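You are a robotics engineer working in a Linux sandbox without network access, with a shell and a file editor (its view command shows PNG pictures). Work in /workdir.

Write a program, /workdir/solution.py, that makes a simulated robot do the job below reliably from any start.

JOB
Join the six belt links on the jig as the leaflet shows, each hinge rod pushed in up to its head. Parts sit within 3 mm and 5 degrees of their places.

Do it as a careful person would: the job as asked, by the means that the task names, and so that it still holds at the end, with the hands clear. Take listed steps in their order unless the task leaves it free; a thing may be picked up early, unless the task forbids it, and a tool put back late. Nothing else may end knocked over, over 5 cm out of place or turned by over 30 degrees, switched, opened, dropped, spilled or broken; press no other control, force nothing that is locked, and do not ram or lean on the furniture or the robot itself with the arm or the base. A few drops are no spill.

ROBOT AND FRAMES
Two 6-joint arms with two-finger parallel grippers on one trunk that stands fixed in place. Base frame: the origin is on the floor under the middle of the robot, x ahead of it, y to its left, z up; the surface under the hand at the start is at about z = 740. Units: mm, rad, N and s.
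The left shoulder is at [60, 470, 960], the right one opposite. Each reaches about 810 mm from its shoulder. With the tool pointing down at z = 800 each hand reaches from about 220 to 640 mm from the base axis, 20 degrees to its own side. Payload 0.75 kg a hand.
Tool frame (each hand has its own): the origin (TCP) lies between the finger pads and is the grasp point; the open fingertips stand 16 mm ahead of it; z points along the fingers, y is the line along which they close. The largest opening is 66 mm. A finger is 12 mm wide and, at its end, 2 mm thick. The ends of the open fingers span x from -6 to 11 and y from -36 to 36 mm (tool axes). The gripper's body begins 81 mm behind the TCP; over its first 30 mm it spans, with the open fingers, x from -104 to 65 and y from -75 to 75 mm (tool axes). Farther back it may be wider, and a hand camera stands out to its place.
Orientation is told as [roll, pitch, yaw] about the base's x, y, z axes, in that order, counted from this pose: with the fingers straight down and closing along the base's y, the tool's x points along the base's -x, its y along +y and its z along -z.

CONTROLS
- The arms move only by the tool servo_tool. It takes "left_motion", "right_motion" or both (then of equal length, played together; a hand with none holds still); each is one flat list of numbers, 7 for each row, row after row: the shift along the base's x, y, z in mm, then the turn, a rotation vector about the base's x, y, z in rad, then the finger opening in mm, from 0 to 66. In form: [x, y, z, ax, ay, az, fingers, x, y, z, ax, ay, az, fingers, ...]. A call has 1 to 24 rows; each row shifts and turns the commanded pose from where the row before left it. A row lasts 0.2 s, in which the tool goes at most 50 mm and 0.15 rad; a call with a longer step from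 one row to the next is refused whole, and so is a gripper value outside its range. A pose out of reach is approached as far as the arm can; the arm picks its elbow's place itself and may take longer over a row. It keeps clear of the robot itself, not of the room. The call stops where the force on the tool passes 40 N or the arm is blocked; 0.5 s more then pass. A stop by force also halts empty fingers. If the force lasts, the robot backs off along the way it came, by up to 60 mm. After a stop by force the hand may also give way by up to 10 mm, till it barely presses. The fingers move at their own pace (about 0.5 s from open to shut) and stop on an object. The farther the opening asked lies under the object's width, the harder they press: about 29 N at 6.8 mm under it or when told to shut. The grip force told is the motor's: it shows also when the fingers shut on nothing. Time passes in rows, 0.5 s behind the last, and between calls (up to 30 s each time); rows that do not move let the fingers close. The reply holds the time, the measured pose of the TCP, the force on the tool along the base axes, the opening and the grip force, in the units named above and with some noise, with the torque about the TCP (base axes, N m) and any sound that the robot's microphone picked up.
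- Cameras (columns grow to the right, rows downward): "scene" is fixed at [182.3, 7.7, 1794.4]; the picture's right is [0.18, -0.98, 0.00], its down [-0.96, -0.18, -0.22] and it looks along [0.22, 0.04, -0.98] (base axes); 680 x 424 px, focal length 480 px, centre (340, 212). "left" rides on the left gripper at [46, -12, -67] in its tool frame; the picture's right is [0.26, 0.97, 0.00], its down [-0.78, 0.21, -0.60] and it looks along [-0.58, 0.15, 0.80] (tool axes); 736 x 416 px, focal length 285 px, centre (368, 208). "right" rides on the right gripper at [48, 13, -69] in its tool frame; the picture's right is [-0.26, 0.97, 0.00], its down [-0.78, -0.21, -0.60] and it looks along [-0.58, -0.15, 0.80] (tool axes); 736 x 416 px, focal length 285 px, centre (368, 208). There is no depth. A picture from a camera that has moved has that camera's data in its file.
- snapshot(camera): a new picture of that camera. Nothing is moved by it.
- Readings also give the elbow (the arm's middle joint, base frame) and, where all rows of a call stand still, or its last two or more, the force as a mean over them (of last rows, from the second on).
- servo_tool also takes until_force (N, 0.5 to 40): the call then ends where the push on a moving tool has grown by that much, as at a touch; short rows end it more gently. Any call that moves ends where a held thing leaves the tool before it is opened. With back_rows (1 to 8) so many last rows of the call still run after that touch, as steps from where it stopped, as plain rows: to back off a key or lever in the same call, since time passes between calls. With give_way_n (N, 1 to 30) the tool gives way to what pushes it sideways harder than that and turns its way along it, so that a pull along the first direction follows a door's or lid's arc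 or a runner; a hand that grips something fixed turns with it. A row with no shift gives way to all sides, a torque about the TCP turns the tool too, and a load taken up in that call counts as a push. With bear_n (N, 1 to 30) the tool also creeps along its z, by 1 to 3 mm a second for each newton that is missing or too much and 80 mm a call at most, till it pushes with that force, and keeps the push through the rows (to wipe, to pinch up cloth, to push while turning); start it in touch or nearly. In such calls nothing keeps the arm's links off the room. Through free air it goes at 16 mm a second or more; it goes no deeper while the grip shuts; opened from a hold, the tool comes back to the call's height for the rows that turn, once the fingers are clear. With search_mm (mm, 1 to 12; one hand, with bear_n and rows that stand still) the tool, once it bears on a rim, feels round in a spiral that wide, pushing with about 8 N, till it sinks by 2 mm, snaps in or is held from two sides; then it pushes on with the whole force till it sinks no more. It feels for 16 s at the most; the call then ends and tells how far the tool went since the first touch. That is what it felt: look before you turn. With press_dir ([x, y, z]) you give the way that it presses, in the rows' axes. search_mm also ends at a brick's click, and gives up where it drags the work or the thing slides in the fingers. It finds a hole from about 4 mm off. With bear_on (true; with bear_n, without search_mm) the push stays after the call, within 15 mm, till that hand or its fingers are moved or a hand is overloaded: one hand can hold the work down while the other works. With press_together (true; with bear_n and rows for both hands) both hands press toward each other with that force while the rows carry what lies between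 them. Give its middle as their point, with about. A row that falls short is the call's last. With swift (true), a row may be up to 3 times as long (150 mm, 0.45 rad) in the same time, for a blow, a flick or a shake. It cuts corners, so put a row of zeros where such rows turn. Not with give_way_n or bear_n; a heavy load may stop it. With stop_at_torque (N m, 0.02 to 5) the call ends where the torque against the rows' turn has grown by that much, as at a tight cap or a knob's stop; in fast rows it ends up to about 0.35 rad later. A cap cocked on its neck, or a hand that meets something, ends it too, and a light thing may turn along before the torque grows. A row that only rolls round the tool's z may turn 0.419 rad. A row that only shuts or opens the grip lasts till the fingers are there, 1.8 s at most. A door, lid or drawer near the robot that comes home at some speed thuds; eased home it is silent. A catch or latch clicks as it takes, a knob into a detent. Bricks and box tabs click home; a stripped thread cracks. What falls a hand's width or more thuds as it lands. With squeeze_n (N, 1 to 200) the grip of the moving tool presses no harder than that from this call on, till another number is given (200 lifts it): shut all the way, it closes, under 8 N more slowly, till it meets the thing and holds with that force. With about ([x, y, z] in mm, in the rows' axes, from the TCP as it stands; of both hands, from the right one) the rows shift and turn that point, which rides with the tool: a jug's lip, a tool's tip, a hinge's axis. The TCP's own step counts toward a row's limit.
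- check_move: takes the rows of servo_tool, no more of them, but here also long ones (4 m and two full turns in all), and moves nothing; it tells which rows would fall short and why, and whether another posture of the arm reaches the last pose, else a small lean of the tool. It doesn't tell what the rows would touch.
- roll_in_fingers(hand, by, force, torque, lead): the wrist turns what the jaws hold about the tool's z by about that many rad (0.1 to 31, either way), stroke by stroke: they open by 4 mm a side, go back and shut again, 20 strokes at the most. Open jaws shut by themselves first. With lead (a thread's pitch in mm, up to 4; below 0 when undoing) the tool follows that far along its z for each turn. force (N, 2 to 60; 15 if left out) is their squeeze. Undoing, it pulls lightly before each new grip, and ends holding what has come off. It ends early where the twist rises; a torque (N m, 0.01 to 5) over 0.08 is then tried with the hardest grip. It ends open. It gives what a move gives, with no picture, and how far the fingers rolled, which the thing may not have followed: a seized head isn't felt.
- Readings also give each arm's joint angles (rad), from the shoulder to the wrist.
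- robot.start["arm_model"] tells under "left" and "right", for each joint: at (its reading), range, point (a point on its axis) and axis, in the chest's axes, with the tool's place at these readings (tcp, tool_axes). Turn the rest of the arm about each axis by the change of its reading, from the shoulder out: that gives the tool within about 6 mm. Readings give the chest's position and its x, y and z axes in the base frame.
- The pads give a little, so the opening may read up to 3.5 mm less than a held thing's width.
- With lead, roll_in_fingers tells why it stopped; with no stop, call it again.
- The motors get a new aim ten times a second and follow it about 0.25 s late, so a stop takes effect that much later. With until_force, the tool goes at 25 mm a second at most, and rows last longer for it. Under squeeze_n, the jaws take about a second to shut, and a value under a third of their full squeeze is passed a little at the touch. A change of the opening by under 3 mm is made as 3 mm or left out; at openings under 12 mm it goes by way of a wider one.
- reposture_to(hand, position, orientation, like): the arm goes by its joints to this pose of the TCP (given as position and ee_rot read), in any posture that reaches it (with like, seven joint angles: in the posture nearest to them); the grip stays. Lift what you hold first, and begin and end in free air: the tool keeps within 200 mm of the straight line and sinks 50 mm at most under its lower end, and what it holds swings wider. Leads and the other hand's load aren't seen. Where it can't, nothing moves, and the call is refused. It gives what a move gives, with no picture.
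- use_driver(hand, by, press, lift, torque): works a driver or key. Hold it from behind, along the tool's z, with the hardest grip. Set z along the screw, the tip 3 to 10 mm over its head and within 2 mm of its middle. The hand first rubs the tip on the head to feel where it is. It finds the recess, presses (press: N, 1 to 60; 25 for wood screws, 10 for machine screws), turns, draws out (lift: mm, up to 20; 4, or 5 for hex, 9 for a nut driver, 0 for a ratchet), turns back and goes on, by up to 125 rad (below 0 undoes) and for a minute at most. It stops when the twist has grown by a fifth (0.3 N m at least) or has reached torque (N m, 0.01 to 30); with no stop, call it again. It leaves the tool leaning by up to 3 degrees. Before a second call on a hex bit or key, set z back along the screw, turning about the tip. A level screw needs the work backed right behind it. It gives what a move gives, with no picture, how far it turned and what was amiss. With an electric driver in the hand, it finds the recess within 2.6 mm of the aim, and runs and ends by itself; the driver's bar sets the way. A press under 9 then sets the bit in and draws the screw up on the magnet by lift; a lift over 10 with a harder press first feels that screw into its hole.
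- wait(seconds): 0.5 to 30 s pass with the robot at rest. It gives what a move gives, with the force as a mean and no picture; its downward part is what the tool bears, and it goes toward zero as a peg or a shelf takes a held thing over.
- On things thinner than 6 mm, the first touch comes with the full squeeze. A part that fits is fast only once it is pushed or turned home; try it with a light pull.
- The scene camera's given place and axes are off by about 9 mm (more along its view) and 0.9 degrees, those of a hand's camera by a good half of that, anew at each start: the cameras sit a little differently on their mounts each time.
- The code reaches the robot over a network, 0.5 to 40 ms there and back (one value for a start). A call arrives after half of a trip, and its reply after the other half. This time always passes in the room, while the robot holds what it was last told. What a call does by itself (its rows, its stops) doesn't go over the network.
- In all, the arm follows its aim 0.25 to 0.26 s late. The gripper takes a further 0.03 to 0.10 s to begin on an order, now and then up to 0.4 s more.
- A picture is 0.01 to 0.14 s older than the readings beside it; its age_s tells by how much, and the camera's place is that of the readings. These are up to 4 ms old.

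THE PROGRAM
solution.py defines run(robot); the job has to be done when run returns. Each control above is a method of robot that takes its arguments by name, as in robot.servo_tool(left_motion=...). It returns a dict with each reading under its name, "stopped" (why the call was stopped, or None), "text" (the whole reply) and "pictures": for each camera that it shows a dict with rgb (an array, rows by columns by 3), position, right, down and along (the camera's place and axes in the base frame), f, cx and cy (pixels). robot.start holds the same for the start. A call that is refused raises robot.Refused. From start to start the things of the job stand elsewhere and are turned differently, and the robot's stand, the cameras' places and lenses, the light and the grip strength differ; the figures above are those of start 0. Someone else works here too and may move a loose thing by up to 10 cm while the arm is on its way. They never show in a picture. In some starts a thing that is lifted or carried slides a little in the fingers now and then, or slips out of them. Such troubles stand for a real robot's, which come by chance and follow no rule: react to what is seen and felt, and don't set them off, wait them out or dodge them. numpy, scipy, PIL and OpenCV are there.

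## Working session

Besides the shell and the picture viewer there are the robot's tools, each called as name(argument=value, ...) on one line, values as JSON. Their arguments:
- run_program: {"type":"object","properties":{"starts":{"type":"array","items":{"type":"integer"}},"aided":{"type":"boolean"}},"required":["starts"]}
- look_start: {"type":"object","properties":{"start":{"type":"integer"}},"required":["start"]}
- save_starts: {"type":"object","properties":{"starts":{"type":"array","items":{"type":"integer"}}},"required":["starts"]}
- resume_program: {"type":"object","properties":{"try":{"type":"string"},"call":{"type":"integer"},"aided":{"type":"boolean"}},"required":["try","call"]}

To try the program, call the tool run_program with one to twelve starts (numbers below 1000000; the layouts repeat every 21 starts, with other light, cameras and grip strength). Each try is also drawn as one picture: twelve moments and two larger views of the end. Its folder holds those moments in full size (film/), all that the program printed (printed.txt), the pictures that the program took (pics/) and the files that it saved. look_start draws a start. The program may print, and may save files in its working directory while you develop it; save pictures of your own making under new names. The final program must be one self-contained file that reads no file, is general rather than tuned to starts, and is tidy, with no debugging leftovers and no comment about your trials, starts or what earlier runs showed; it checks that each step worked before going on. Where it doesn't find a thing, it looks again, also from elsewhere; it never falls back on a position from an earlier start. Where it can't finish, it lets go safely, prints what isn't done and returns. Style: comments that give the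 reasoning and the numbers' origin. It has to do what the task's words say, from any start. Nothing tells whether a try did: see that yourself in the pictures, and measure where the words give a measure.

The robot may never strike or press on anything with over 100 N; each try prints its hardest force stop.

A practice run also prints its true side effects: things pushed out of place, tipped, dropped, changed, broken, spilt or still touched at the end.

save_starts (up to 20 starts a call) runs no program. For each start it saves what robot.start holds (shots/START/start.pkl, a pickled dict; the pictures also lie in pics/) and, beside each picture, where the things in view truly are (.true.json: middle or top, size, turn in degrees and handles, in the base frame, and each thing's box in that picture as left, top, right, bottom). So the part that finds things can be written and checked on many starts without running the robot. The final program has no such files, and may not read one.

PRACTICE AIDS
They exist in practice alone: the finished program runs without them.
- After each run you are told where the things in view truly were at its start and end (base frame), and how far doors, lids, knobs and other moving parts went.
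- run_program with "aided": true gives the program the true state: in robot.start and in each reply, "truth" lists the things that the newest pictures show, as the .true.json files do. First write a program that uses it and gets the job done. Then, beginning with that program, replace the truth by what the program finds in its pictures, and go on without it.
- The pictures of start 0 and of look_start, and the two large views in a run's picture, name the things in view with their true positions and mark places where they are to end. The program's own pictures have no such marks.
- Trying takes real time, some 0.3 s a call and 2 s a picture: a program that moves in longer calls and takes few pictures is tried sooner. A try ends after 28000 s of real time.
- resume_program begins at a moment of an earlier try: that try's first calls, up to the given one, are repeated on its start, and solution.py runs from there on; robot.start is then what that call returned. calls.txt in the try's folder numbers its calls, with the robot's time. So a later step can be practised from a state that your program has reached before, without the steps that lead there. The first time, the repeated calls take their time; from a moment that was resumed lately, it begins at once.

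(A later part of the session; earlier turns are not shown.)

```bash
cd /workdir; for s in 245 246 247 249 250 251; do echo == $s; grep "MISHAP\|TAKE\|DROPPED\|HOLD" runs/039_start$s/log.txt | grep -v "HOLD other square True tilt 0" | uniq -f1 | cut -c1-135; done
```

```text
== 245
[42|117] TAKE blue left cost 0.1 at [404.8 490.  740. ] lean 28 tip [ 0.   8.  20.3] w 22.0 slide [0. 0. 0.] way [-0. -0. -1.]
[51|142] MISHAP the part isn't where it was ['move_a_link', 'take', 'take', 'take', 'look_closely']
[63|177] TAKE blue left cost 0.1 at [395.8 560.5 740. ] lean 28 tip [ 0.   8.  20.3] w 22.0 slide [0. 0. 0.] way [-0. -0. -1.]
[101|247] TAKE white left cost 0.1 at [366.3 119.4 740. ] lean 28 tip [ 0.   8.  35.3] w 22.0 slide [0. 0. 0.] way [-0. -0. -1.]
[129|304] DROPPED at edge 1 50 opening 0.0
[129|304] MISHAP the held thing left the tool ['work', 'move_a_link', 'seat_link', '<genexpr>', 'lower_into_slot']
[143|352] TAKE white left cost 0.9 at [556.8 115.5 740. ] lean 20 tip [ 0.   8.  34.7] w 22.0 slide [20.   0.4  0. ] way [-0. -0. -1.]
[149|370] MISHAP the part isn't where it was ['move_a_link', 'take', 'take', 'take', 'look_closely']
[168|434]    HOLD other square True tilt 38
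[168|434] TAKE white ASKEW left cost 1.6 at [538.4 108.7 765.8] lean 22 tip [  0. -29.  44.] w 22.0 slide [0. 0. 0.] way [ 0.4 -0.1 -0.
[197|494] TAKE white left cost 0.1 at [364.3 204.6 740. ] lean 28 tip [ 0.   8.  35.3] w 22.0 slide [0. 0. 0.] way [-0. -0. -1.]
[240|578] TAKE blue left cost 0.3 at [659.7 527.2 740. ] lean 35 tip [ 0.   8.  20.9] w 22.0 slide [0. 0. 0.] way [-0. -0. -1.]
[272|640] DROPPED at edge 2 -50 opening 0.0
[272|640] MISHAP the held thing left the tool ['work', 'move_a_link', 'seat_link', '<genexpr>', 'lower_into_slot']
[297|741]    HOLD underside square True tilt 148
[297|741] TAKE blue ASKEW left cost 3.9 at [314.4  40.6 765.2] lean 13 tip [-24.9  35.4   9.1] w 22.0 slide [0. 0. 0.] way [-0.  -0.2 -
[327|807] TAKE blue left cost 0.1 at [316.7 226.1 740. ] lean 28 tip [ 0.   8.  20.3] w 22.0 slide [0. 0. 0.] way [-0. -0. -1.]
[371|902] TAKE yellow left cost 0.1 at [519.  292.5 740. ] lean 28 tip [ 0.   8.  20.3] w 22.0 slide [0. 0. 0.] way [-0. -0. -1.]
[401|957] DROPPED at edge 3 48 opening 0.0
[401|957] MISHAP the held thing left the tool ['work', 'move_a_link', 'seat_link', '<genexpr>', 'lower_into_slot']
[415|1006] MISHAP no yellow link is to be had ['<module>', 'run', 'dev_run', 'work', 'move_a_link']
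== 246
[42|116] TAKE blue left cost 0.1 at [383.1 244.5 740. ] lean 28 tip [ 0.   8.  20.3] w 22.0 slide [0. 0. 0.] way [-0. -0. -1.]
[60|157] MISHAP the left arm stopped: stopped in row 4 (left hand): the held thing left the tool; the commanded pose is now the measure
[75|207] TAKE blue left cost 0.1 at [420.4 212.2 740. ] lean 28 tip [ 0.   8.  20.3] w 22.0 slide [0. 0. 0.] way [-0. -0. -1.]
[113|281] TAKE white left cost 0.1 at [397.5 105.7 740. ] lean 28 tip [ 0.   8.  35.3] w 22.0 slide [0. 0. 0.] way [-0. -0. -1.]
[141|337] DROPPED at edge 1 50 opening 0.0
[141|337] MISHAP the held thing left the tool ['work', 'move_a_link', 'seat_link', '<genexpr>', 'lower_into_slot']
[155|385] TAKE white left cost 1.2 at [333.9 347.6 740. ] lean 35 tip [ 0.   8.  35.9] w 22.0 slide [0. 0. 0.] way [-0. -0. -1.]
[161|401] MISHAP the part isn't where it was ['move_a_link', 'take', 'take', 'take', 'look_closely']
[174|446] TAKE white left cost 0.1 at [331.3 246.4 740. ] lean 28 tip [ 0.   8.  35.3] w 22.0 slide [0. 0. 0.] way [-0. -0. -1.]
[218|534] TAKE blue left cost 0.4 at [587.  355.2 740. ] lean 41 tip [ 0.   8.  21.3] w 22.0 slide [0. 0. 0.] way [-0. -0. -1.]
[240|579] MISHAP the left arm stopped: stopped in row 1 (left hand): the held thing left the tool; the commanded pose is now the measur
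[255|632] TAKE blue left cost 1.0 at [455.1  46.  740. ] lean 35 tip [ 0.   0.  20.9] w 22.0 slide [-20.   -0.1   0. ] way [-0. -0. -1.
[284|685] DROPPED at edge 2 -50 opening 0.0
[284|685] MISHAP the held thing left the tool ['work', 'move_a_link', 'seat_link', '<genexpr>', 'lower_into_slot']
[298|735] TAKE blue left cost 0.4 at [392.2  37.3 740. ] lean 41 tip [ 0.   8.  21.3] w 22.0 slide [0. 0. 0.] way [-0. -0. -1.]
[304|756] MISHAP the part isn't where it was ['move_a_link', 'take', 'take', 'take', 'look_closely']
[327|845]    HOLD other square True tilt 149
[327|845] TAKE blue ASKEW left cost 2.6 at [394.2  36.5 765.5] lean 44 tip [-20.5 -21.2   7. ] w 22.0 slide [0. 0. 0.] way [ 0.1 -0.7 -
[358|911] TAKE blue left cost 1.2 at [416.8 119.6 740. ] lean 46 tip [ 0.   8.  21.6] w 22.0 slide [0. 0. 0.] way [-0. -0. -1.]
[378|954] MISHAP the left arm stopped: stopped in row 5 (left hand): the held thing left the tool; the commanded pose is now the measur
[392|1004] TAKE blue left cost 0.4 at [436.3  94.9 740. ] lean 41 tip [ 0.   8.  21.3] w 22.0 slide [0. 0. 0.] way [-0. -0. -1.]
[435|1092] TAKE yellow left cost 0.5 at [354.2 453.1 740. ] lean 46 tip [ 0.   0.  21.6] w 22.0 slide [0. 0. 0.] way [-0. -0. -1.]
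[463|1146] DROPPED at edge 3 -48 opening 0.0
[463|1146] MISHAP the held thing left the tool ['work', 'move_a_link', 'seat_link', '<genexpr>', 'lower_into_slot']
[477|1197] TAKE yellow right cost 0.5 at [408.4 -12.2 740. ] lean 46 tip [ 0.   8.  21.6] w 22.0 slide [0. 0. 0.] way [-0. -0. -1.]
[519|1280] MISHAP no white link is to be had ['<module>', 'run', 'dev_run', 'work', 'move_a_link']
== 247
[42|119]    HOLD other square False tilt 0
[42|119] TAKE white left cost 6.4 at [589.7  36.8 740. ] lean 41 tip [  0.  -27.   36.9] w 28.0 slide [0. 0. 0.] way [-0. -0. -1.]
[75|194] TAKE blue left cost 0.1 at [427.4  20.  740. ] lean 28 tip [ 0.   8.  20.3] w 12.4 slide [0. 0. 0.] way [-0. -0. -1.]
[120|287] TAKE white left cost 0.4 at [486.7 187.1 740. ] lean 41 tip [ 0.   8.  36.3] w 22.0 slide [0. 0. 0.] way [-0. -0. -1.]
[126|312] MISHAP the part isn't where it was ['move_a_link', 'take', 'take', 'take', 'look_closely']
[144|371]    HOLD other square True tilt 25
[144|371] TAKE white ASKEW left cost 0.1 at [486.6 187.5 755.7] lean 46 tip [ 0.   8.  35.3] w 22.0 slide [0. 0. 0.] way [ 0.7  0.1 -0.
[172|429] TAKE white left cost 0.4 at [369.2 -89.8 740. ] lean 41 tip [ 0.   8.  36.3] w 22.0 slide [0. 0. 0.] way [-0. -0. -1.]
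[199|488] DROPPED at edge 1 50 opening 0.0
[199|488] MISHAP the held thing left the tool ['work', 'move_a_link', 'seat_link', '<genexpr>', 'lower_into_slot']
[213|537] TAKE white left cost 0.3 at [437.  229.5 740. ] lean 35 tip [ 0.   0.  35.9] w 22.0 slide [0. 0. 0.] way [-0. -0. -1.]
[253|614] TAKE blue left cost 0.4 at [521.6 190.8 740. ] lean 41 tip [ 0.   0.  21.3] w 22.0 slide [0. 0. 0.] way [-0. -0. -1.]
[282|675] DROPPED at edge 2 -50 opening 0.0
[282|675] MISHAP the held thing left the tool ['work', 'move_a_link', 'seat_link', '<genexpr>', 'lower_into_slot']
[296|727] TAKE blue left cost 0.2 at [392.4   8.1 740. ] lean 20 tip [ 0.   8.  19.7] w 22.0 slide [0. 0. 0.] way [-0. -0. -1.]
[302|747] MISHAP the part isn't where it was ['move_a_link', 'take', 'take', 'take', 'look_closely']
[325|835]    HOLD other square True tilt 149
[325|835] TAKE blue ASKEW right cost 3.0 at [393.4  10.4 765.3] lean 29 tip [-20.5 -21.2   7. ] w 22.0 slide [0. 0. 0.] way [ 0.3  0.4 
[355|899] TAKE blue right cost 0.6 at [342.2  13.  740. ] lean 46 tip [ 0.   0.  21.6] w 22.0 slide [0. 0. 0.] way [-0. -0. -1.]
[393|980] TAKE yellow left cost 0.2 at [314.2 379.1 740. ] lean 20 tip [ 0.   8.  19.7] w 22.0 slide [0. 0. 0.] way [-0. -0. -1.]
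[425|1054] TAKE yellow right cost 0.2 at [390.   66.1 740. ] lean 28 tip [ 0.   0.  20.3] w 22.0 slide [0. 0. 0.] way [-0. -0. -1.]
[453|1109] DROPPED at edge 3 48 opening 0.0
[453|1109] MISHAP the held thing left the tool ['work', 'move_a_link', 'seat_link', '<genexpr>', 'lower_into_slot']
[467|1159]    HOLD other square False tilt 0
[467|1159] TAKE yellow right cost 4.0 at [ 615.6 -130.4  740. ] lean 41 tip [ 0.   0.  21.3] w 28.0 slide [0. 0. 0.] way [-0. -0. -1.]
[473|1174] MISHAP the part isn't where it was ['move_a_link', 'take', 'take', 'take', 'look_closely']
[490|1228]    HOLD other square True tilt 148
[490|1228] TAKE yellow ASKEW right cost 2.6 at [ 618.7 -122.8  766.6] lean 28 tip [-20.5  35.4   7. ] w 22.0 slide [0. 0. 0.] way [ 0.5
[519|1285] TAKE yellow right cost 0.6 at [ 511.9 -299.4  740. ] lean 20 tip [ 0.   0.  19.7] w 22.0 slide [0. 0. 0.] way [-0. -0. -1.]
[558|1365] MISHAP no white link is to be had ['<module>', 'run', 'dev_run', 'work', 'move_a_link']
== 249
[43|118] TAKE blue left cost 0.1 at [365.4 143.3 740. ] lean 28 tip [ 0.   8.  20.3] w 22.0 slide [0. 0. 0.] way [-0. -0. -1.]
[82|204] TAKE white left cost 0.5 at [650.4 160.1 740. ] lean 28 tip [ 0.   8.  35.3] w 22.0 slide [0. 0. 0.] way [-0. -0. -1.]
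[109|258] DROPPED at edge 1 50 opening 0.0
[109|258] MISHAP the held thing left the tool ['work', 'move_a_link', 'seat_link', '<genexpr>', 'lower_into_slot']
[123|307] TAKE white left cost 0.1 at [587.6 302.1 740. ] lean 28 tip [ 0.   8.  35.3] w 22.0 slide [0. 0. 0.] way [-0. -0. -1.]
[166|386] TAKE blue left cost 0.9 at [466.  -31.4 740. ] lean 28 tip [ 0.   0.  20.3] w 22.0 slide [-20.   -0.1   0. ] way [-0. -0. -1.
[198|447] DROPPED at edge 2 -50 opening 0.0
[198|447] MISHAP the held thing left the tool ['work', 'move_a_link', 'seat_link', '<genexpr>', 'lower_into_slot']
[212|496] TAKE blue left cost 0.4 at [347.1 -30.6 740. ] lean 41 tip [ 0.   8.  21.3] w 22.0 slide [0. 0. 0.] way [-0. -0. -1.]
[252|572] TAKE yellow left cost 0.5 at [393.  450.4 740. ] lean 46 tip [ 0.   0.  21.6] w 22.0 slide [0. 0. 0.] way [-0. -0. -1.]
[280|627] DROPPED at edge 3 -48 opening 0.0
[280|627] MISHAP the held thing left the tool ['work', 'move_a_link', 'seat_link', '<genexpr>', 'lower_into_slot']
[310|751]    HOLD underside square True tilt 149
[310|751] TAKE yellow ASKEW right cost 3.9 at [405.4 -27.8 765. ] lean 14 tip [-24.9  35.4   9.1] w 22.0 slide [0. 0. 0.] way [ 0.   0.
[340|815] TAKE yellow right cost 2.6 at [ 412.6 -106.3  740. ] lean 46 tip [  0.  -14.   21.6] w 22.0 slide [-14.1 -14.2   0. ] way [ 0
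[359|856] MISHAP the right arm can't reach ['seat_link', 'travel', 'try_to_travel', 'go', 'move']
[373|884] TAKE yellow right cost 0.7 at [ 389.2 -181.5  740. ] lean 46 tip [ 0.   0.  21.6] w 22.0 slide [0. 0. 0.] way [-0. -0. -1.]
[414|965] MISHAP no white link is to be had ['<module>', 'run', 'dev_run', 'work', 'move_a_link']
== 250
[42|115] TAKE blue left cost 0.1 at [365.2 216.8 740. ] lean 28 tip [ 0.   8.  20.3] w 22.0 slide [0. 0. 0.] way [-0. -0. -1.]
[86|205] TAKE white left cost 0.1 at [429.2 362.7 740. ] lean 28 tip [ 0.   8.  35.3] w 22.0 slide [0. 0. 0.] way [-0. -0. -1.]
[114|266] DROPPED at edge 1 50 opening 0.0
[114|266] MISHAP the held thing left the tool ['work', 'move_a_link', 'seat_link', '<genexpr>', 'lower_into_slot']
[136|348]    HOLD underside square False tilt 125
[136|348] TAKE white ASKEW left cost 6.5 at [607.2  84.  770.2] lean 28 tip [-24.9 -21.2   9.1] w 28.0 slide [0. 0. 0.] way [ 0.3 -0.4 
[155|381] MISHAP the fingers have missed the part ['work', 'move_a_link', 'take', 'take', 'take']
[179|461]    HOLD underside square False tilt 127
[179|461] TAKE white ASKEW left cost 7.1 at [626.   77.4 774.3] lean 28 tip [-24.9 -21.2   9.1] w 28.0 slide [0. 0. 0.] way [ 0.3 -0.4 
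[200|499] MISHAP the fingers have missed the part ['work', 'move_a_link', 'take', 'take', 'take']
[223|577] TAKE white left cost 1.1 at [615.7 272.8 740. ] lean 28 tip [ 0.   8.  35.3] w 22.0 slide [0. 0. 0.] way [-0. -0. -1.]
[279|669] MISHAP the left arm stopped: stopped in row 7 (left hand): the held thing left the tool; the commanded pose is now the measur
[313|785]    HOLD other square True tilt 8
[313|785] TAKE white ASKEW left cost 0.1 at [464.9  91.6 795.4] lean 29 tip [ 0.   8.  35.3] w 22.0 slide [0. 0. 0.] way [ 0.5  0.1 -0.
[342|845] TAKE white left cost 0.1 at [361.4 137.3 740. ] lean 28 tip [ 0.   8.  35.3] w 22.0 slide [0. 0. 0.] way [-0. -0. -1.]
[384|925]    HOLD underside square False tilt 126
[384|925] TAKE white ASKEW left cost 7.9 at [628.4  63.4 769.6] lean 28 tip [-24.9 -21.2   9.1] w 28.0 slide [0. 0. 0.] way [ 0.3 -0.4 
[403|962] MISHAP the fingers have missed the part ['work', 'move_a_link', 'take', 'take', 'take']
[426|1041] TAKE blue left cost 0.1 at [327.7  27.  740. ] lean 28 tip [ 0.   8.  20.3] w 22.0 slide [0. 0. 0.] way [-0. -0. -1.]
[453|1095] DROPPED at edge 2 -50 opening 0.0
[453|1095] MISHAP the held thing left the tool ['work', 'move_a_link', 'seat_link', '<genexpr>', 'lower_into_slot']
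[483|1204] TAKE blue left cost 0.1 at [359.1  15.2 740. ] lean 28 tip [ 0.   8.  20.3] w 22.0 slide [0. 0. 0.] way [-0. -0. -1.]
[489|1225] MISHAP the part isn't where it was ['move_a_link', 'take', 'take', 'take', 'look_closely']
[528|1372]    HOLD other square True tilt 148
[528|1372] TAKE blue ASKEW left cost 3.0 at [360.8  15.5 765.7] lean 43 tip [-20.5   7.1   7. ] w 22.0 slide [0. 0. 0.] way [ 0.1 -0.7 
[561|1443] TAKE blue left cost 0.4 at [369.1  67.7 740. ] lean 20 tip [ 0.   0.  19.7] w 22.0 slide [0. 0. 0.] way [-0. -0. -1.]
[605|1531] TAKE yellow left cost 0.5 at [323.8 531.7 740. ] lean 46 tip [ 0.   8.  21.6] w 22.0 slide [0. 0. 0.] way [-0. -0. -1.]
[631|1582] DROPPED at edge 3 48 opening 0.0
[631|1582] MISHAP the held thing left the tool ['work', 'move_a_link', 'seat_link', '<genexpr>', 'lower_into_slot']
[664|1720]    HOLD underside square False tilt 148
[664|1720] TAKE yellow ASKEW right cost 9.3 at [563.9 -17.5 765.5] lean 25 tip [-24.9   7.1   9.1] w 28.0 slide [0. 0. 0.] way [ 0.4  0
[680|1752] MISHAP the fingers have missed the part ['work', 'move_a_link', 'take', 'take', 'take']
[714|1865] MISHAP no yellow link is to be had ['<module>', 'run', 'dev_run', 'work', 'move_a_link']
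== 251
[42|117] TAKE blue left cost 0.1 at [332.2 312.8 740. ] lean 28 tip [ 0.   8.  20.3] w 22.0 slide [0. 0. 0.] way [-0. -0. -1.]
[88|218] TAKE white left cost 0.1 at [413.4  94.6 740. ] lean 28 tip [ 0.   8.  35.3] w 22.0 slide [0. 0. 0.] way [-0. -0. -1.]
[97|246] MISHAP the part isn't where it was ['move_a_link', 'take', 'take', 'take', 'look_closely']
[112|299] TAKE white left cost 0.1 at [360.8 104.4 740. ] lean 28 tip [ 0.   8.  35.3] w 22.0 slide [0. 0. 0.] way [-0. -0. -1.]
[143|361] DROPPED at edge 1 50 opening 0.0
[143|361] MISHAP the held thing left the tool ['work', 'move_a_link', 'seat_link', '<genexpr>', 'lower_into_slot']
[159|438] MISHAP a fallen link lies in the way ['<module>', 'run', 'dev_run', 'work', 'move_a_link']
[304|1048]    HOLD other square True tilt 65
[304|1048] TAKE white ASKEW left cost 4.6 at [574.8  73.5 778. ] lean 25 tip [  0. -29.  44.] w 22.0 slide [0. 0. 0.] way [ 0.4 -0.1 -0
[337|1114] TAKE white left cost 0.3 at [439.4 210.3 740. ] lean 20 tip [ 0.   0.  34.7] w 22.0 slide [0. 0. 0.] way [-0. -0. -1.]
[378|1195] TAKE blue left cost 0.9 at [714.  216.4 740. ] lean 46 tip [ 0.   0.  21.6] w 22.0 slide [0. 0. 0.] way [-0. -0. -1.]
[409|1255] DROPPED at edge 2 -50 opening 0.0
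[409|1255] MISHAP the held thing left the tool ['work', 'move_a_link', 'seat_link', '<genexpr>', 'lower_into_slot']
[423|1306] TAKE blue left cost 0.7 at [367.5   9.3 740. ] lean 41 tip [ 0.   8.  21.3] w 22.0 slide [0. 0. 0.] way [-0. -0. -1.]
[430|1329] MISHAP the part isn't where it was ['move_a_link', 'take', 'take', 'take', 'look_closely']
[453|1419]    HOLD other square True tilt 148
[453|1419] TAKE blue ASKEW left cost 3.6 at [370.7   6.7 765.4] lean 28 tip [-20.5 -21.2   7. ] w 22.0 slide [0. 0. 0.] way [ 0.2 -0.4 
[485|1490] TAKE blue left cost 0.4 at [510.9 398.3 740. ] lean 41 tip [ 0.   8.  21.3] w 22.0 slide [0. 0. 0.] way [-0. -0. -1.]
[534|1590] TAKE yellow left cost 0.5 at [357.4 476.5 740. ] lean 46 tip [ 0.   0.  21.6] w 22.0 slide [0. 0. 0.] way [-0. -0. -1.]
[565|1648] DROPPED at edge 3 -48 opening 0.0
[565|1648] MISHAP the held thing left the tool ['work', 'move_a_link', 'seat_link', '<genexpr>', 'lower_into_slot']
[579|1700] TAKE yellow left cost 1.0 at [356.4 -37.7 740. ] lean 46 tip [  0.  -14.   21.6] w 22.0 slide [0. 0. 0.] way [-0. -0. -1.]
[585|1718] MISHAP the part isn't where it was ['move_a_link', 'take', 'take', 'take', 'look_closely']
[608|1808]    HOLD other square True tilt 148
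[608|1808] TAKE yellow ASKEW right cost 2.6 at [354.1 -29.9 764.2] lean 28 tip [-20.5  35.4   7. ] w 22.0 slide [0. 0. 0.] way [-0.3  0
[639|1870] TAKE yellow right cost 0.3 at [391.5 -83.6 740. ] lean 20 tip [ 0.   8.  19.7] w 22.0 slide [0. 0. 0.] way [-0. -0. -1.]
[671|1938] TAKE yellow right cost 0.5 at [411.3 -81.7 740. ] lean 46 tip [ 0.   8.  21.6] w 22.0 slide [0. 0. 0.] way [-0. -0. -1.]
[719|2036]    HOLD other square False tilt 0
[719|2036] TAKE white left cost 6.9 at [641.7  90.2 740. ] lean 30 tip [  0.  -15.   36.9] w 28.0 slide [0. 0. 0.] way [-0. -0. -1.]
[750|2104] TAKE white right cost 0.2 at [412.5 -56.3 740. ] lean 28 tip [ 0.   0.  35.3] w 22.0 slide [0. 0. 0.] way [-0. -0. -1.]
[789|2185] TAKE blue right cost 0.4 at [362.3  65.  740. ] lean 41 tip [ 0.   8.  21.3] w 22.0 slide [0. 0. 0.] way [-0. -0. -1.]
[820|2255] DROPPED at edge 5 -52 opening 0.0
[820|2255] MISHAP the held thing left the tool ['work', 'move_a_link', 'seat_link', '<genexpr>', 'lower_into_slot']
[837|2312]    HOLD other square True tilt 55
[837|2312] TAKE blue ASKEW right cost 0.1 at [ 477.8 -117.9  774.9] lean 27 tip [ 0.   8.  20.3] w 22.0 slide [0. 0. 0.] way [ 0.5  0. 
[865|2371] TAKE blue right cost 0.1 at [ 411.3 -132.2  740. ] lean 28 tip [ 0.   8.  20.3] w 22.0 slide [0. 0. 0.] way [-0. -0. -1.]
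```

```bash
cd /workdir && ls && ls src dev && grep -n "UNDERSIDE" -r src && cat dev/build.sh && awk 'length>100' src/* | head
```

```text
crop.py
dev
mont.py
my
ortho.py
pics
runs
shots
solution.py
src
start0
dev:
build.sh
dbg.py
drops.py
edge_drops.py
exp1.py
exp2.py
exp3.py
exp_base.py
exp_body.py
exp_entry.py
exp_park.py
fing.py
hooks.py
kin.py
lastview.py
overturn_test.py
plan_test.py
resume_rods.py
resume_work.py
rodplan_test.py
slot_drops.py
stray_test.py
sub.py
survey_test.py
t.py
t2.py
vis0.py

src:
00_header.py
10_base.py
20_shapes.py
30_view.py
40_scene.py
50_arm.py
60_room.py
70_plan.py
75_rodplan.py
80_links.py
85_rods.py
90_search.py
95_run.py
src/70_plan.py:59:UNDERSIDE_HOLDS = [
src/70_plan.py:87:            + (RIGHTING_HOLDS[colour] + UNDERSIDE_HOLDS) * thing.askew)
#!/bin/bash
# build.sh [extra files]: development build with hooks;  build.sh final: the clean file
cd /workdir
if [ "$1" = final ]; then cat src/*.py > solution.py; else cat src/*.py dev/hooks.py "$@" > solution.py; fi
python -m py_compile solution.py && echo built; rm -rf __pycache__
```

```bash
cd /workdir && cat src/70_plan.py
```

```text
# ---------------------------------------------------------------- planning a link's moves

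HALF_TURN = pose(R=rot("z", np.pi))
LEANS = np.radians([0, 10, 20, 28, 35, 41, 46])     # at 58 degrees the camera nears the table
HOVER = 55.0                    # from here the hand's camera shows most of a link
OPENING = 22.0                  # fits between a link's knuckles, and between two ribs


class Hold:
    """How a tool grips a part: its pose in the part's frame, and the width gripped."""

    def __init__(self, tip, direction, lean, thickness, cost, roll=0.0, turn=0.0):
        R = leaning(direction, lean)
        # tip is where the fingertips' lower corner goes; their middle is 5 mm from it.
        self.T = pose(np.array(tip) + UP * 5 * np.sin(lean) - R @ FINGER_TIP, R)
        # A tool may come in rolled about its x or turned over the table; the part then tilts
        # or turns to it as the fingers shut.
        self.before = (pose(tip, rot("z", turn)) @ inv(pose(tip)) @ self.T
                       @ pose((0, 0, 11), rot("x", roll)) @ pose((0, 0, -11)))
        self.square = not (roll or turn)
        self.thickness, self.cost = thickness, cost + abs(lean - 0.45)
        self.openings = (OPENING, thickness + 8) if self.square else (OPENING + 6,)


# The tips stay 4 mm over the body, or 17 mm under a tall rib's top; the rib's middle is best.
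RIB_GRIP = {colour: max(BODY_Z + 4, top - 17) for colour, top in RIB_TOP.items()}
RIB_HOLDS = {colour: [Hold((0, y, z), np.pi / 2, lean, 4.4, abs(y - 5) / 30)
                      for lean in LEANS for y in (-26, -14, 0, 8, 17, 27)]
             for colour, z in RIB_GRIP.items()}
# For a far or hemmed-in link; it is only taken to another spot in these four ways.
TURNING_HOLDS = {colour: [Hold((0, y, z), np.pi / 2, lean, 4.4, 1.5 + 3 * abs(turn) + abs(y) / 30,
                               turn=turn)
                          for turn in (-0.5, -0.25, 0.25, 0.5) for y in (-24, 0, 24)
                          for lean in LEANS[1:-1]]
                 for colour, z in RIB_GRIP.items()}
KNUCKLE_HOLDS = [Hold((-27, y, 3), 0, lean, 12.2, 2 + abs(y) / 40)
                 for lean in LEANS[:-1] for y in KNUCKLES]
STRETCHING_HOLDS = {
    colour: [Hold((0, -30, z), np.pi / 2, lean, 4.4, 2.5 + 3 * abs(turn), turn=turn)
             for lean in np.radians([46, 52, 58]) for turn in (-0.6, -0.3, 0, 0.3, 0.6)]
    + [Hold((-28, y, 4), 0, lean, 12.2, 3) for lean in np.radians([46, 52]) for y in KNUCKLES]
    for colour, z in RIB_GRIP.items()}
TILTING_HOLDS = [Hold((0, y, RIB_TOP["white"] - 15), np.pi / 2, lean, 4.4,
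                      2 + 4 * abs(roll) + abs(y) / 30, roll)
                 for roll in (-0.6, -0.5, -0.35, 0.35, 0.5, 0.6) for y in (-27, -15, 0, 15, 27)
                 for lean in (0.1, 0.4)]
# For a link that has fallen over: by a knuckle from the side, or by the rib from its end, with
# the camera over or under it. It is let go at a slant, well short of the 78 degrees or more at
# which it would balance on a row of knuckles, and drops upright.
RIGHTING_HOLDS = {
    colour: [Hold((x, y, z - 5 * np.sin(lean)), direction + turn, lean, thickness, 1)
             for x, y, z, direction, thickness in [(-20.5, y, HINGE_Z, 0, 12.2) for y in KNUCKLES]
             + [(0, -29, top - 6, np.pi / 2, 4.4)]
             for angle in np.radians(range(60, 121 if x else 91, 15))
             for turn, lean in ((0, angle), (np.pi, -angle))]
    for colour, top in RIB_TOP.items()}
# Where none of those can be had: by a knuckle from the underside. The link is then only laid
# down again, still on its back (at 2.2 to 2.6 rad), where it can be set upright.
UNDERSIDE_HOLDS = [
    Hold((3 * np.sin(angle) - 27, y, HINGE_Z - 3 * np.cos(angle) - 5 * np.sin(lean)), direction,
         lean, 12.2, 2 + 3 * abs(turn), turn=turn)
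    for y in KNUCKLES for angle in np.radians(range(135, 196, 15))
    for direction, lean in ((0, angle), (np.pi, -angle)) for turn in (-0.6, -0.3, 0, 0.3, 0.6)]
SLANTS = [("x", 0), ("x", 0.35), ("x", -0.35), ("y", 0.5), ("y", -0.5), ("x", 0.7), ("x", -0.7),
          ("y", 0.8), ("y", -0.8), ("y", 1.05), ("y", -1.05), ("y", 2.4), ("y", -2.4)]

# By the head, 3 mm behind its shoulder: deep, or with the fingertips 1 mm over the table.
# An upright hand meets the links' ribs before the rod is home, which costs a second move.
ROD_HOLDS = [Hold((0, -3 - 5 * np.cos(lean), z), np.pi / 2, lean, 2 * HEAD_RADIUS,
                  cost + 0.4 * (lean < 0.3))
             for lean in LEANS[:-1] for z, cost in ((-5 - 5 * np.sin(lean), 0), (-4.5, 0.5 + lean))]
# For a rod that has fallen so that its head can't be had; it is only taken to another spot.
SHAFT_HOLDS = [Hold((0, y, -3), direction, lean, 5.5, 3) for y in (15, 32, 50)
               for direction in (np.pi / 2, -np.pi / 2) for lean in (0, 0.35)]
# Shut fingers behind the head; leaning by over 20 degrees, they touch it with their very tips.
ROD_PUSHES = [Hold((0, -HEAD - 5 * np.cos(lean), -2 - 10 * np.sin(lean)), np.pi / 2, lean, 0, 0)
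              for lean in LEANS[2:]]
THREADED = 50.0                 # so far in, a rod lies in four knuckles and holds by itself


def holds_of(thing):
    colour = thing.shape.colour
    if thing.shape is ROD:
        return ROD_HOLDS + SHAFT_HOLDS
    return (RIB_HOLDS[colour] + TURNING_HOLDS[colour] + KNUCKLE_HOLDS + STRETCHING_HOLDS[colour]
            + TILTING_HOLDS * (colour == "white")
            + (RIGHTING_HOLDS[colour] + UNDERSIDE_HOLDS) * thing.askew)


def tightness(room):
    """What it costs to have only so many mm of room; the hand is placed to about 2 mm."""
    return np.inf if room < 3 else max(12 - room, 0) / 3


class Pick:
    """A way to take a part: arm and hold, opening, way in, and the slide before the lift."""

    def __init__(self, arm, thing, tool, hold, cost):
        self.arm, self.thing, self.tool, self.hold, self.cost = arm, thing, tool, hold, cost
        self.width = self.way = self.slide = None


class Planner:
    """Chooses arms and holds. The arms are short, so many parts go by a free spot first."""

    def __init__(self, room):
        self.room = room
        self.failed = []        # tool poses of picks that went wrong
        self.set_aside = []     # links as they were to be set on the table

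    def grudge(self, tool):
        return 2 * sum(norm(step(tool, T) / np.repeat((12, 0.1), 3)) < 1 for T in self.failed)

    def rough_picks(self, thing):
        """Picks within reach, the cheapest first, not yet checked for room."""
        picks, holds = [], holds_of(thing)
        turns = [np.eye(4)] if thing.shape is ROD else [np.eye(4), HALF_TURN]
        for arm, turn in itertools.product(self.room.arms, turns):
            tools = thing.T @ turn @ np.array([hold.before for hold in holds])
            strains = np.maximum(arm.strain(tools), arm.strain(pose(UP * 25) @ tools))
            picks += [Pick(arm, thing, tool, hold, hold.cost + strain + self.grudge(tool))
                      for tool, hold, strain in zip(tools, holds, strains) if np.isfinite(strain)]
        return sorted(picks, key=lambda pick: pick.cost)

    def work_out(self, pick, things):
        """Finds a pick's opening, way in and way out; returns what its tightness costs."""
        arm, tool, best = pick.arm, pick.tool, -np.inf
        ways = (tool[:3, 2], -UP) if pick.thing.askew else (-UP, tool[:3, 2])
        for width, way in itertools.product(pick.hold.openings, ways):
            if best >= 12 or np.isinf(arm.strain(shifted(tool, -HOVER * way), spare=0.5)):
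                continue
            room = np.inf
            for back in (0, 12, 24, 40, HOVER):
                if room >= 3:
                    T = shifted(tool, -back * way)
                    room = min(room, self.room.room_for(arm, T, width, things))
            if room > best + 1:
                best, pick.width, pick.way = room, width, way
        pick.slide = self.way_out(pick, things) if best >= 3 else None
        return np.inf if pick.slide is None else tightness(best) + norm(pick.slide) / 30

    def way_out(self, pick, things):
        """The shortest slide over the table after which the part can be lifted freely."""
        load = Thing(pick.thing.shape, inv(pick.hold.T))

        def room(T):
            return self.room.room_for(pick.arm, T, pick.hold.thickness, things, load)

        start = room(pick.tool)
        if start < 1 and not pick.hold.square:
            return None         # it has no room to come round
        slides = [length * rot("z", heading(self.room.jig.T) + k * np.pi / 4)[:, 0]
                  for length in (10, 20, 32, 46) for k in (0, 4, 1, 3, 5, 7, 2, 6)]
        for slide in [np.zeros(3)] + slides:
            out = shifted(pick.tool, slide + 3 * UP)
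            rise = between(out, shifted(out, 60 * UP), 5)
            # A part that touches others only has to gain room as it rises.
            needs = np.full(5, 8) if slide.any() else np.minimum(start + 6 * np.arange(5), 5)
            along = between(pick.tool, out, 3) if slide.any() else []
            if (np.isfinite(pick.arm.strain([out] + rise, spare=0.5)).all()
                    and all(room(T) > need for T, need in zip(rise, needs))
                    and all(room(T) > min(start, 4) - 1 for T in along)):
                return slide
        return None

    def picks(self, thing, things=None, most=None):
        """Picks that fit and are nearly as good as the best, the cheapest first."""
        things = self.room.things(thing) if things is None else things
        found = []
        for pick in self.rough_picks(thing):
            if found and pick.cost > min(p.cost for p in found) + 3 or len(found) == most:
                break
            pick.cost += self.work_out(pick, things)
            if np.isfinite(pick.cost):
                found.append(pick)
        return sorted(found, key=lambda pick: pick.cost)

    def setting(self, arm, tool, things):
        """What it costs to bring the tool straight down to this pose and to open it there."""
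        poses = [shifted(tool, UP * up) for up in (0, 20, HOVER)]
        cost = arm.strain(poses).max()
        for T in poses:
            if np.isfinite(cost):
                cost += tightness(self.room.room_for(arm, T, OPENING, things)) / 2
        return cost

    def spots(self, things):
        """Places (x, y) on the table, well inside its edges and clear of all things."""
        grid = (slice(None, None, 12),) * 2
        points = PLAN[grid][self.room.table[grid] > 70]
        points = points[np.linalg.norm(points - self.room.jig.T[:2, 3], axis=1) < 450]
        return [p for p in points
                if clearance(np.array([(*p, TABLE + 10), (*p, TABLE + 40)]), things, 50) > 45]

    def places_for(self, arm, tool, load, things):
        """Where a hand that comes from a pose can set down its load, the easiest first."""
        slants = [pose((0, 0, TABLE - (load.shape.skin @ rot(*slant)[2]).min()), rot(*slant))
                  for slant in SLANTS]
        if load.shape is ROD:       # where the fingers reach under it, it drops the last few mm
            T = lying(0, 0, np.pi / 2)
            slants = [shifted(T, max(-arm.tip_height(T @ inv(load.T)), 0) * UP)]
        slants = [T for T in slants if arm.tip_height(T @ inv(load.T)) > -4
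                  and apply(T @ inv(load.T), BODY_SKIN)[:, 2].min() > TABLE + 15]
        spots = np.array([flat(*p, 0, a) for p in self.spots(things)
                          for a in np.arange(12) * np.pi / 6])
        behind_jig = (inv(self.room.jig.T) @ spots)[:, 1, 3] > 0    # the belt will be in the way
        for slant in slants:
            tools = pose(5 * UP) @ spots @ slant @ inv(load.T)
            costs = (arm.strain(tools) + np.abs(arm.solve(tools)[0] - arm.solve(tool)[0]).max(1)
                     + np.linalg.norm(tools[:, :2, 3] - tool[:2, 3], axis=1) / 100 + 2 * behind_jig)
            for k in np.argsort(costs)[:min(np.isfinite(costs).sum(), 300)]:
                part = Thing(load.shape, spots[k] @ slant, askew=True)
                if (clearance(apply(part.T, load.shape.skin), things) > 20
                        and self.setting(arm, tools[k], things) < 4
                        and (slant[2, 2] > 0 or self.can_be_righted(part, things))):
                    yield part.T

    def can_be_righted(self, link, things):
        picks = [pick for pick in self.rough_picks(link)
                 if pick.hold in RIGHTING_HOLDS[link.shape.colour] and pick.cost < 3]
        return sum(self.work_out(pick, things) < 1 for pick in picks[:6]) > 2

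    def rescue(self, thing):
        """(cost, pick, place) for a part that lies askew: it is first set on the table."""
        for pick in self.picks(thing):
            load = Thing(thing.shape, inv(pick.hold.T))
            for place in self.places_for(pick.arm, pick.tool, load, self.room.things(thing)):
                return pick.cost, pick, place
        return np.inf, None, None

    def by_a_spot(self, picks, goal, onward, things, places):
        """The best (cost, pick, place) from which a part can go on to goal in one move.

        onward lists (cost, arm, hold) for that move; places are the poses to choose from.
        """
        def serves(arm, hold):
            return len(places) and arm.tip_height(places[0] @ hold.T) > 0

        picks = [pick for pick in picks if serves(pick.arm, pick.hold)]
        onward = [way for way in onward if serves(*way[1:])]
        if not picks or not onward:
            return np.inf, None, None
        thing = picks[0].thing
        turned = np.array([places] if thing.shape is ROD else [places, places @ HALF_TURN])
        there = np.array([pick.cost + pick.arm.strain(places @ pick.hold.T) for pick in picks])
        back = np.array([cost + arm.strain(turned @ hold.T).min(0) for cost, arm, hold in onward])
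        detour = sum(np.linalg.norm(places[:, :2, 3] - T[:2, 3], axis=1) for T in (thing.T, goal))
        least = there.min(0) + back.min(0) + detour / 150
        best = (np.inf, None, None)
        for k in np.argsort(least):
            if least[k] >= best[0] - 0.3:
                break
            free = clearance(apply(places[k], thing.shape.skin), things)
            if free < 15:
                continue
            first, pick = min(((picks[j].cost + self.setting(
                picks[j].arm, places[k] @ picks[j].hold.T, things), picks[j])
                for j in np.argsort(there[:, k])[:3]), key=lambda f: f[0])
            second = min(onward[j][0] + self.setting(onward[j][1], T @ onward[j][2].T, things)
                         for j in np.argsort(back[:, k])[:3] for T in turned[:, k])
            cost = first + second + detour[k] / 150 + max(30 - free, 0) / 15
            best = (cost, pick, places[k]) if cost < best[0] else best
        return best

    def seated(self, slot):
        return Thing(LINKS[BELT[slot]], self.room.jig.T @ SLOTS[slot])

    def to_come(self, slot):
        """The links that will be set on the jig before this slot's."""
        return [self.seated(k) for k in range(len(self.room.belt), slot)]

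    def link_move(self, link, slot, direct):
        """(cost, pick, place) of the best next move of a link; no place means its slot."""
        holds, seat = RIB_HOLDS[link.shape.colour], self.room.jig.T @ SLOTS[slot]
        things = self.room.things(link) + self.to_come(slot)
        seats = [(hold.cost + self.setting(arm, seat @ hold.T, things), arm, hold)
                 for arm in self.room.arms for hold in holds]
        seats = [s for s in seats if np.isfinite(s[0])]
        picks = self.picks(link)
        moves = [(pick.cost + cost + norm(step(link.T, seat)[:2]) / 150, pick, None)
                 for pick in picks for cost, arm, hold in seats
                 if direct and arm is pick.arm and hold is pick.hold]
        # A second grasp is worth as much as a tight or a far-stretched first one.
        if picks and seats and min([m[0] for m in moves], default=np.inf) > 6:
            things = self.room.things(link) + self.to_come(len(BELT) - 1)
            places = np.array([flat(*p, TABLE, a) for p in self.spots(things)
                               for a in np.arange(16) * np.pi / 8])
            cost, pick, place = self.by_a_spot(picks, seat, seats, things, places)
            moves.append((cost + 3, pick, place))
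        return min(moves, key=lambda m: m[0], default=(np.inf, None, None))

    def urgency(self, link):
        """How much a link should go before the others; 0 if it can wait.

        One that lies askew may lie on another part or on the jig. One that lies near the jig
        may be hard to get once the belt has grown.
        """
        if link.askew:
            return 100.0
        if (clearance(link.T[None, :3, 3], [self.room.jig], 150) >= 150
                or any(map(link.is_at, self.set_aside))):
            return 0.0
        last = max(k for k, colour in enumerate(BELT) if colour == link.shape.colour)
        fixed = self.room.things(*self.room.loose)
        now, then = (min([pick.cost for pick in self.picks(link, things, most=6)], default=10)
                     for things in (fixed, fixed + self.to_come(last)))
        return then if then > max(now + 0.5, 2.5) else 0.0

    def next_link_move(self):
        """(pick, place) of the next move: a link for the next slot, or one that can't wait."""
        room, slot = self.room, len(self.room.belt)
        links = room.lying_about(*(LINKS[colour] for colour in BELT[slot:]))
        wanted = room.lying_about(LINKS[BELT[slot]])

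        def move(link):
            own = BELT.index(link.shape.colour, slot)
            return self.rescue(link) if link.askew else self.link_move(link, own, own == slot)

        def in_the_way(link):
            return any(self.picks(other, room.things(other, link), most=1) for other in wanted)

        urgent = {link: self.urgency(link) for link in links}
        groups = [[link] for link in sorted(filter(urgent.get, links), key=urgent.get)[::-1]]
        for group in groups + [wanted, filter(in_the_way, set(links) - set(wanted))]:
            cost, pick, place = min(map(move, group), key=lambda m: m[0], default=(np.inf,) * 3)
            if np.isfinite(cost):
                self.set_aside += [] if place is None else [Thing(pick.thing.shape, place)]
                return pick, place
        return None, None
```

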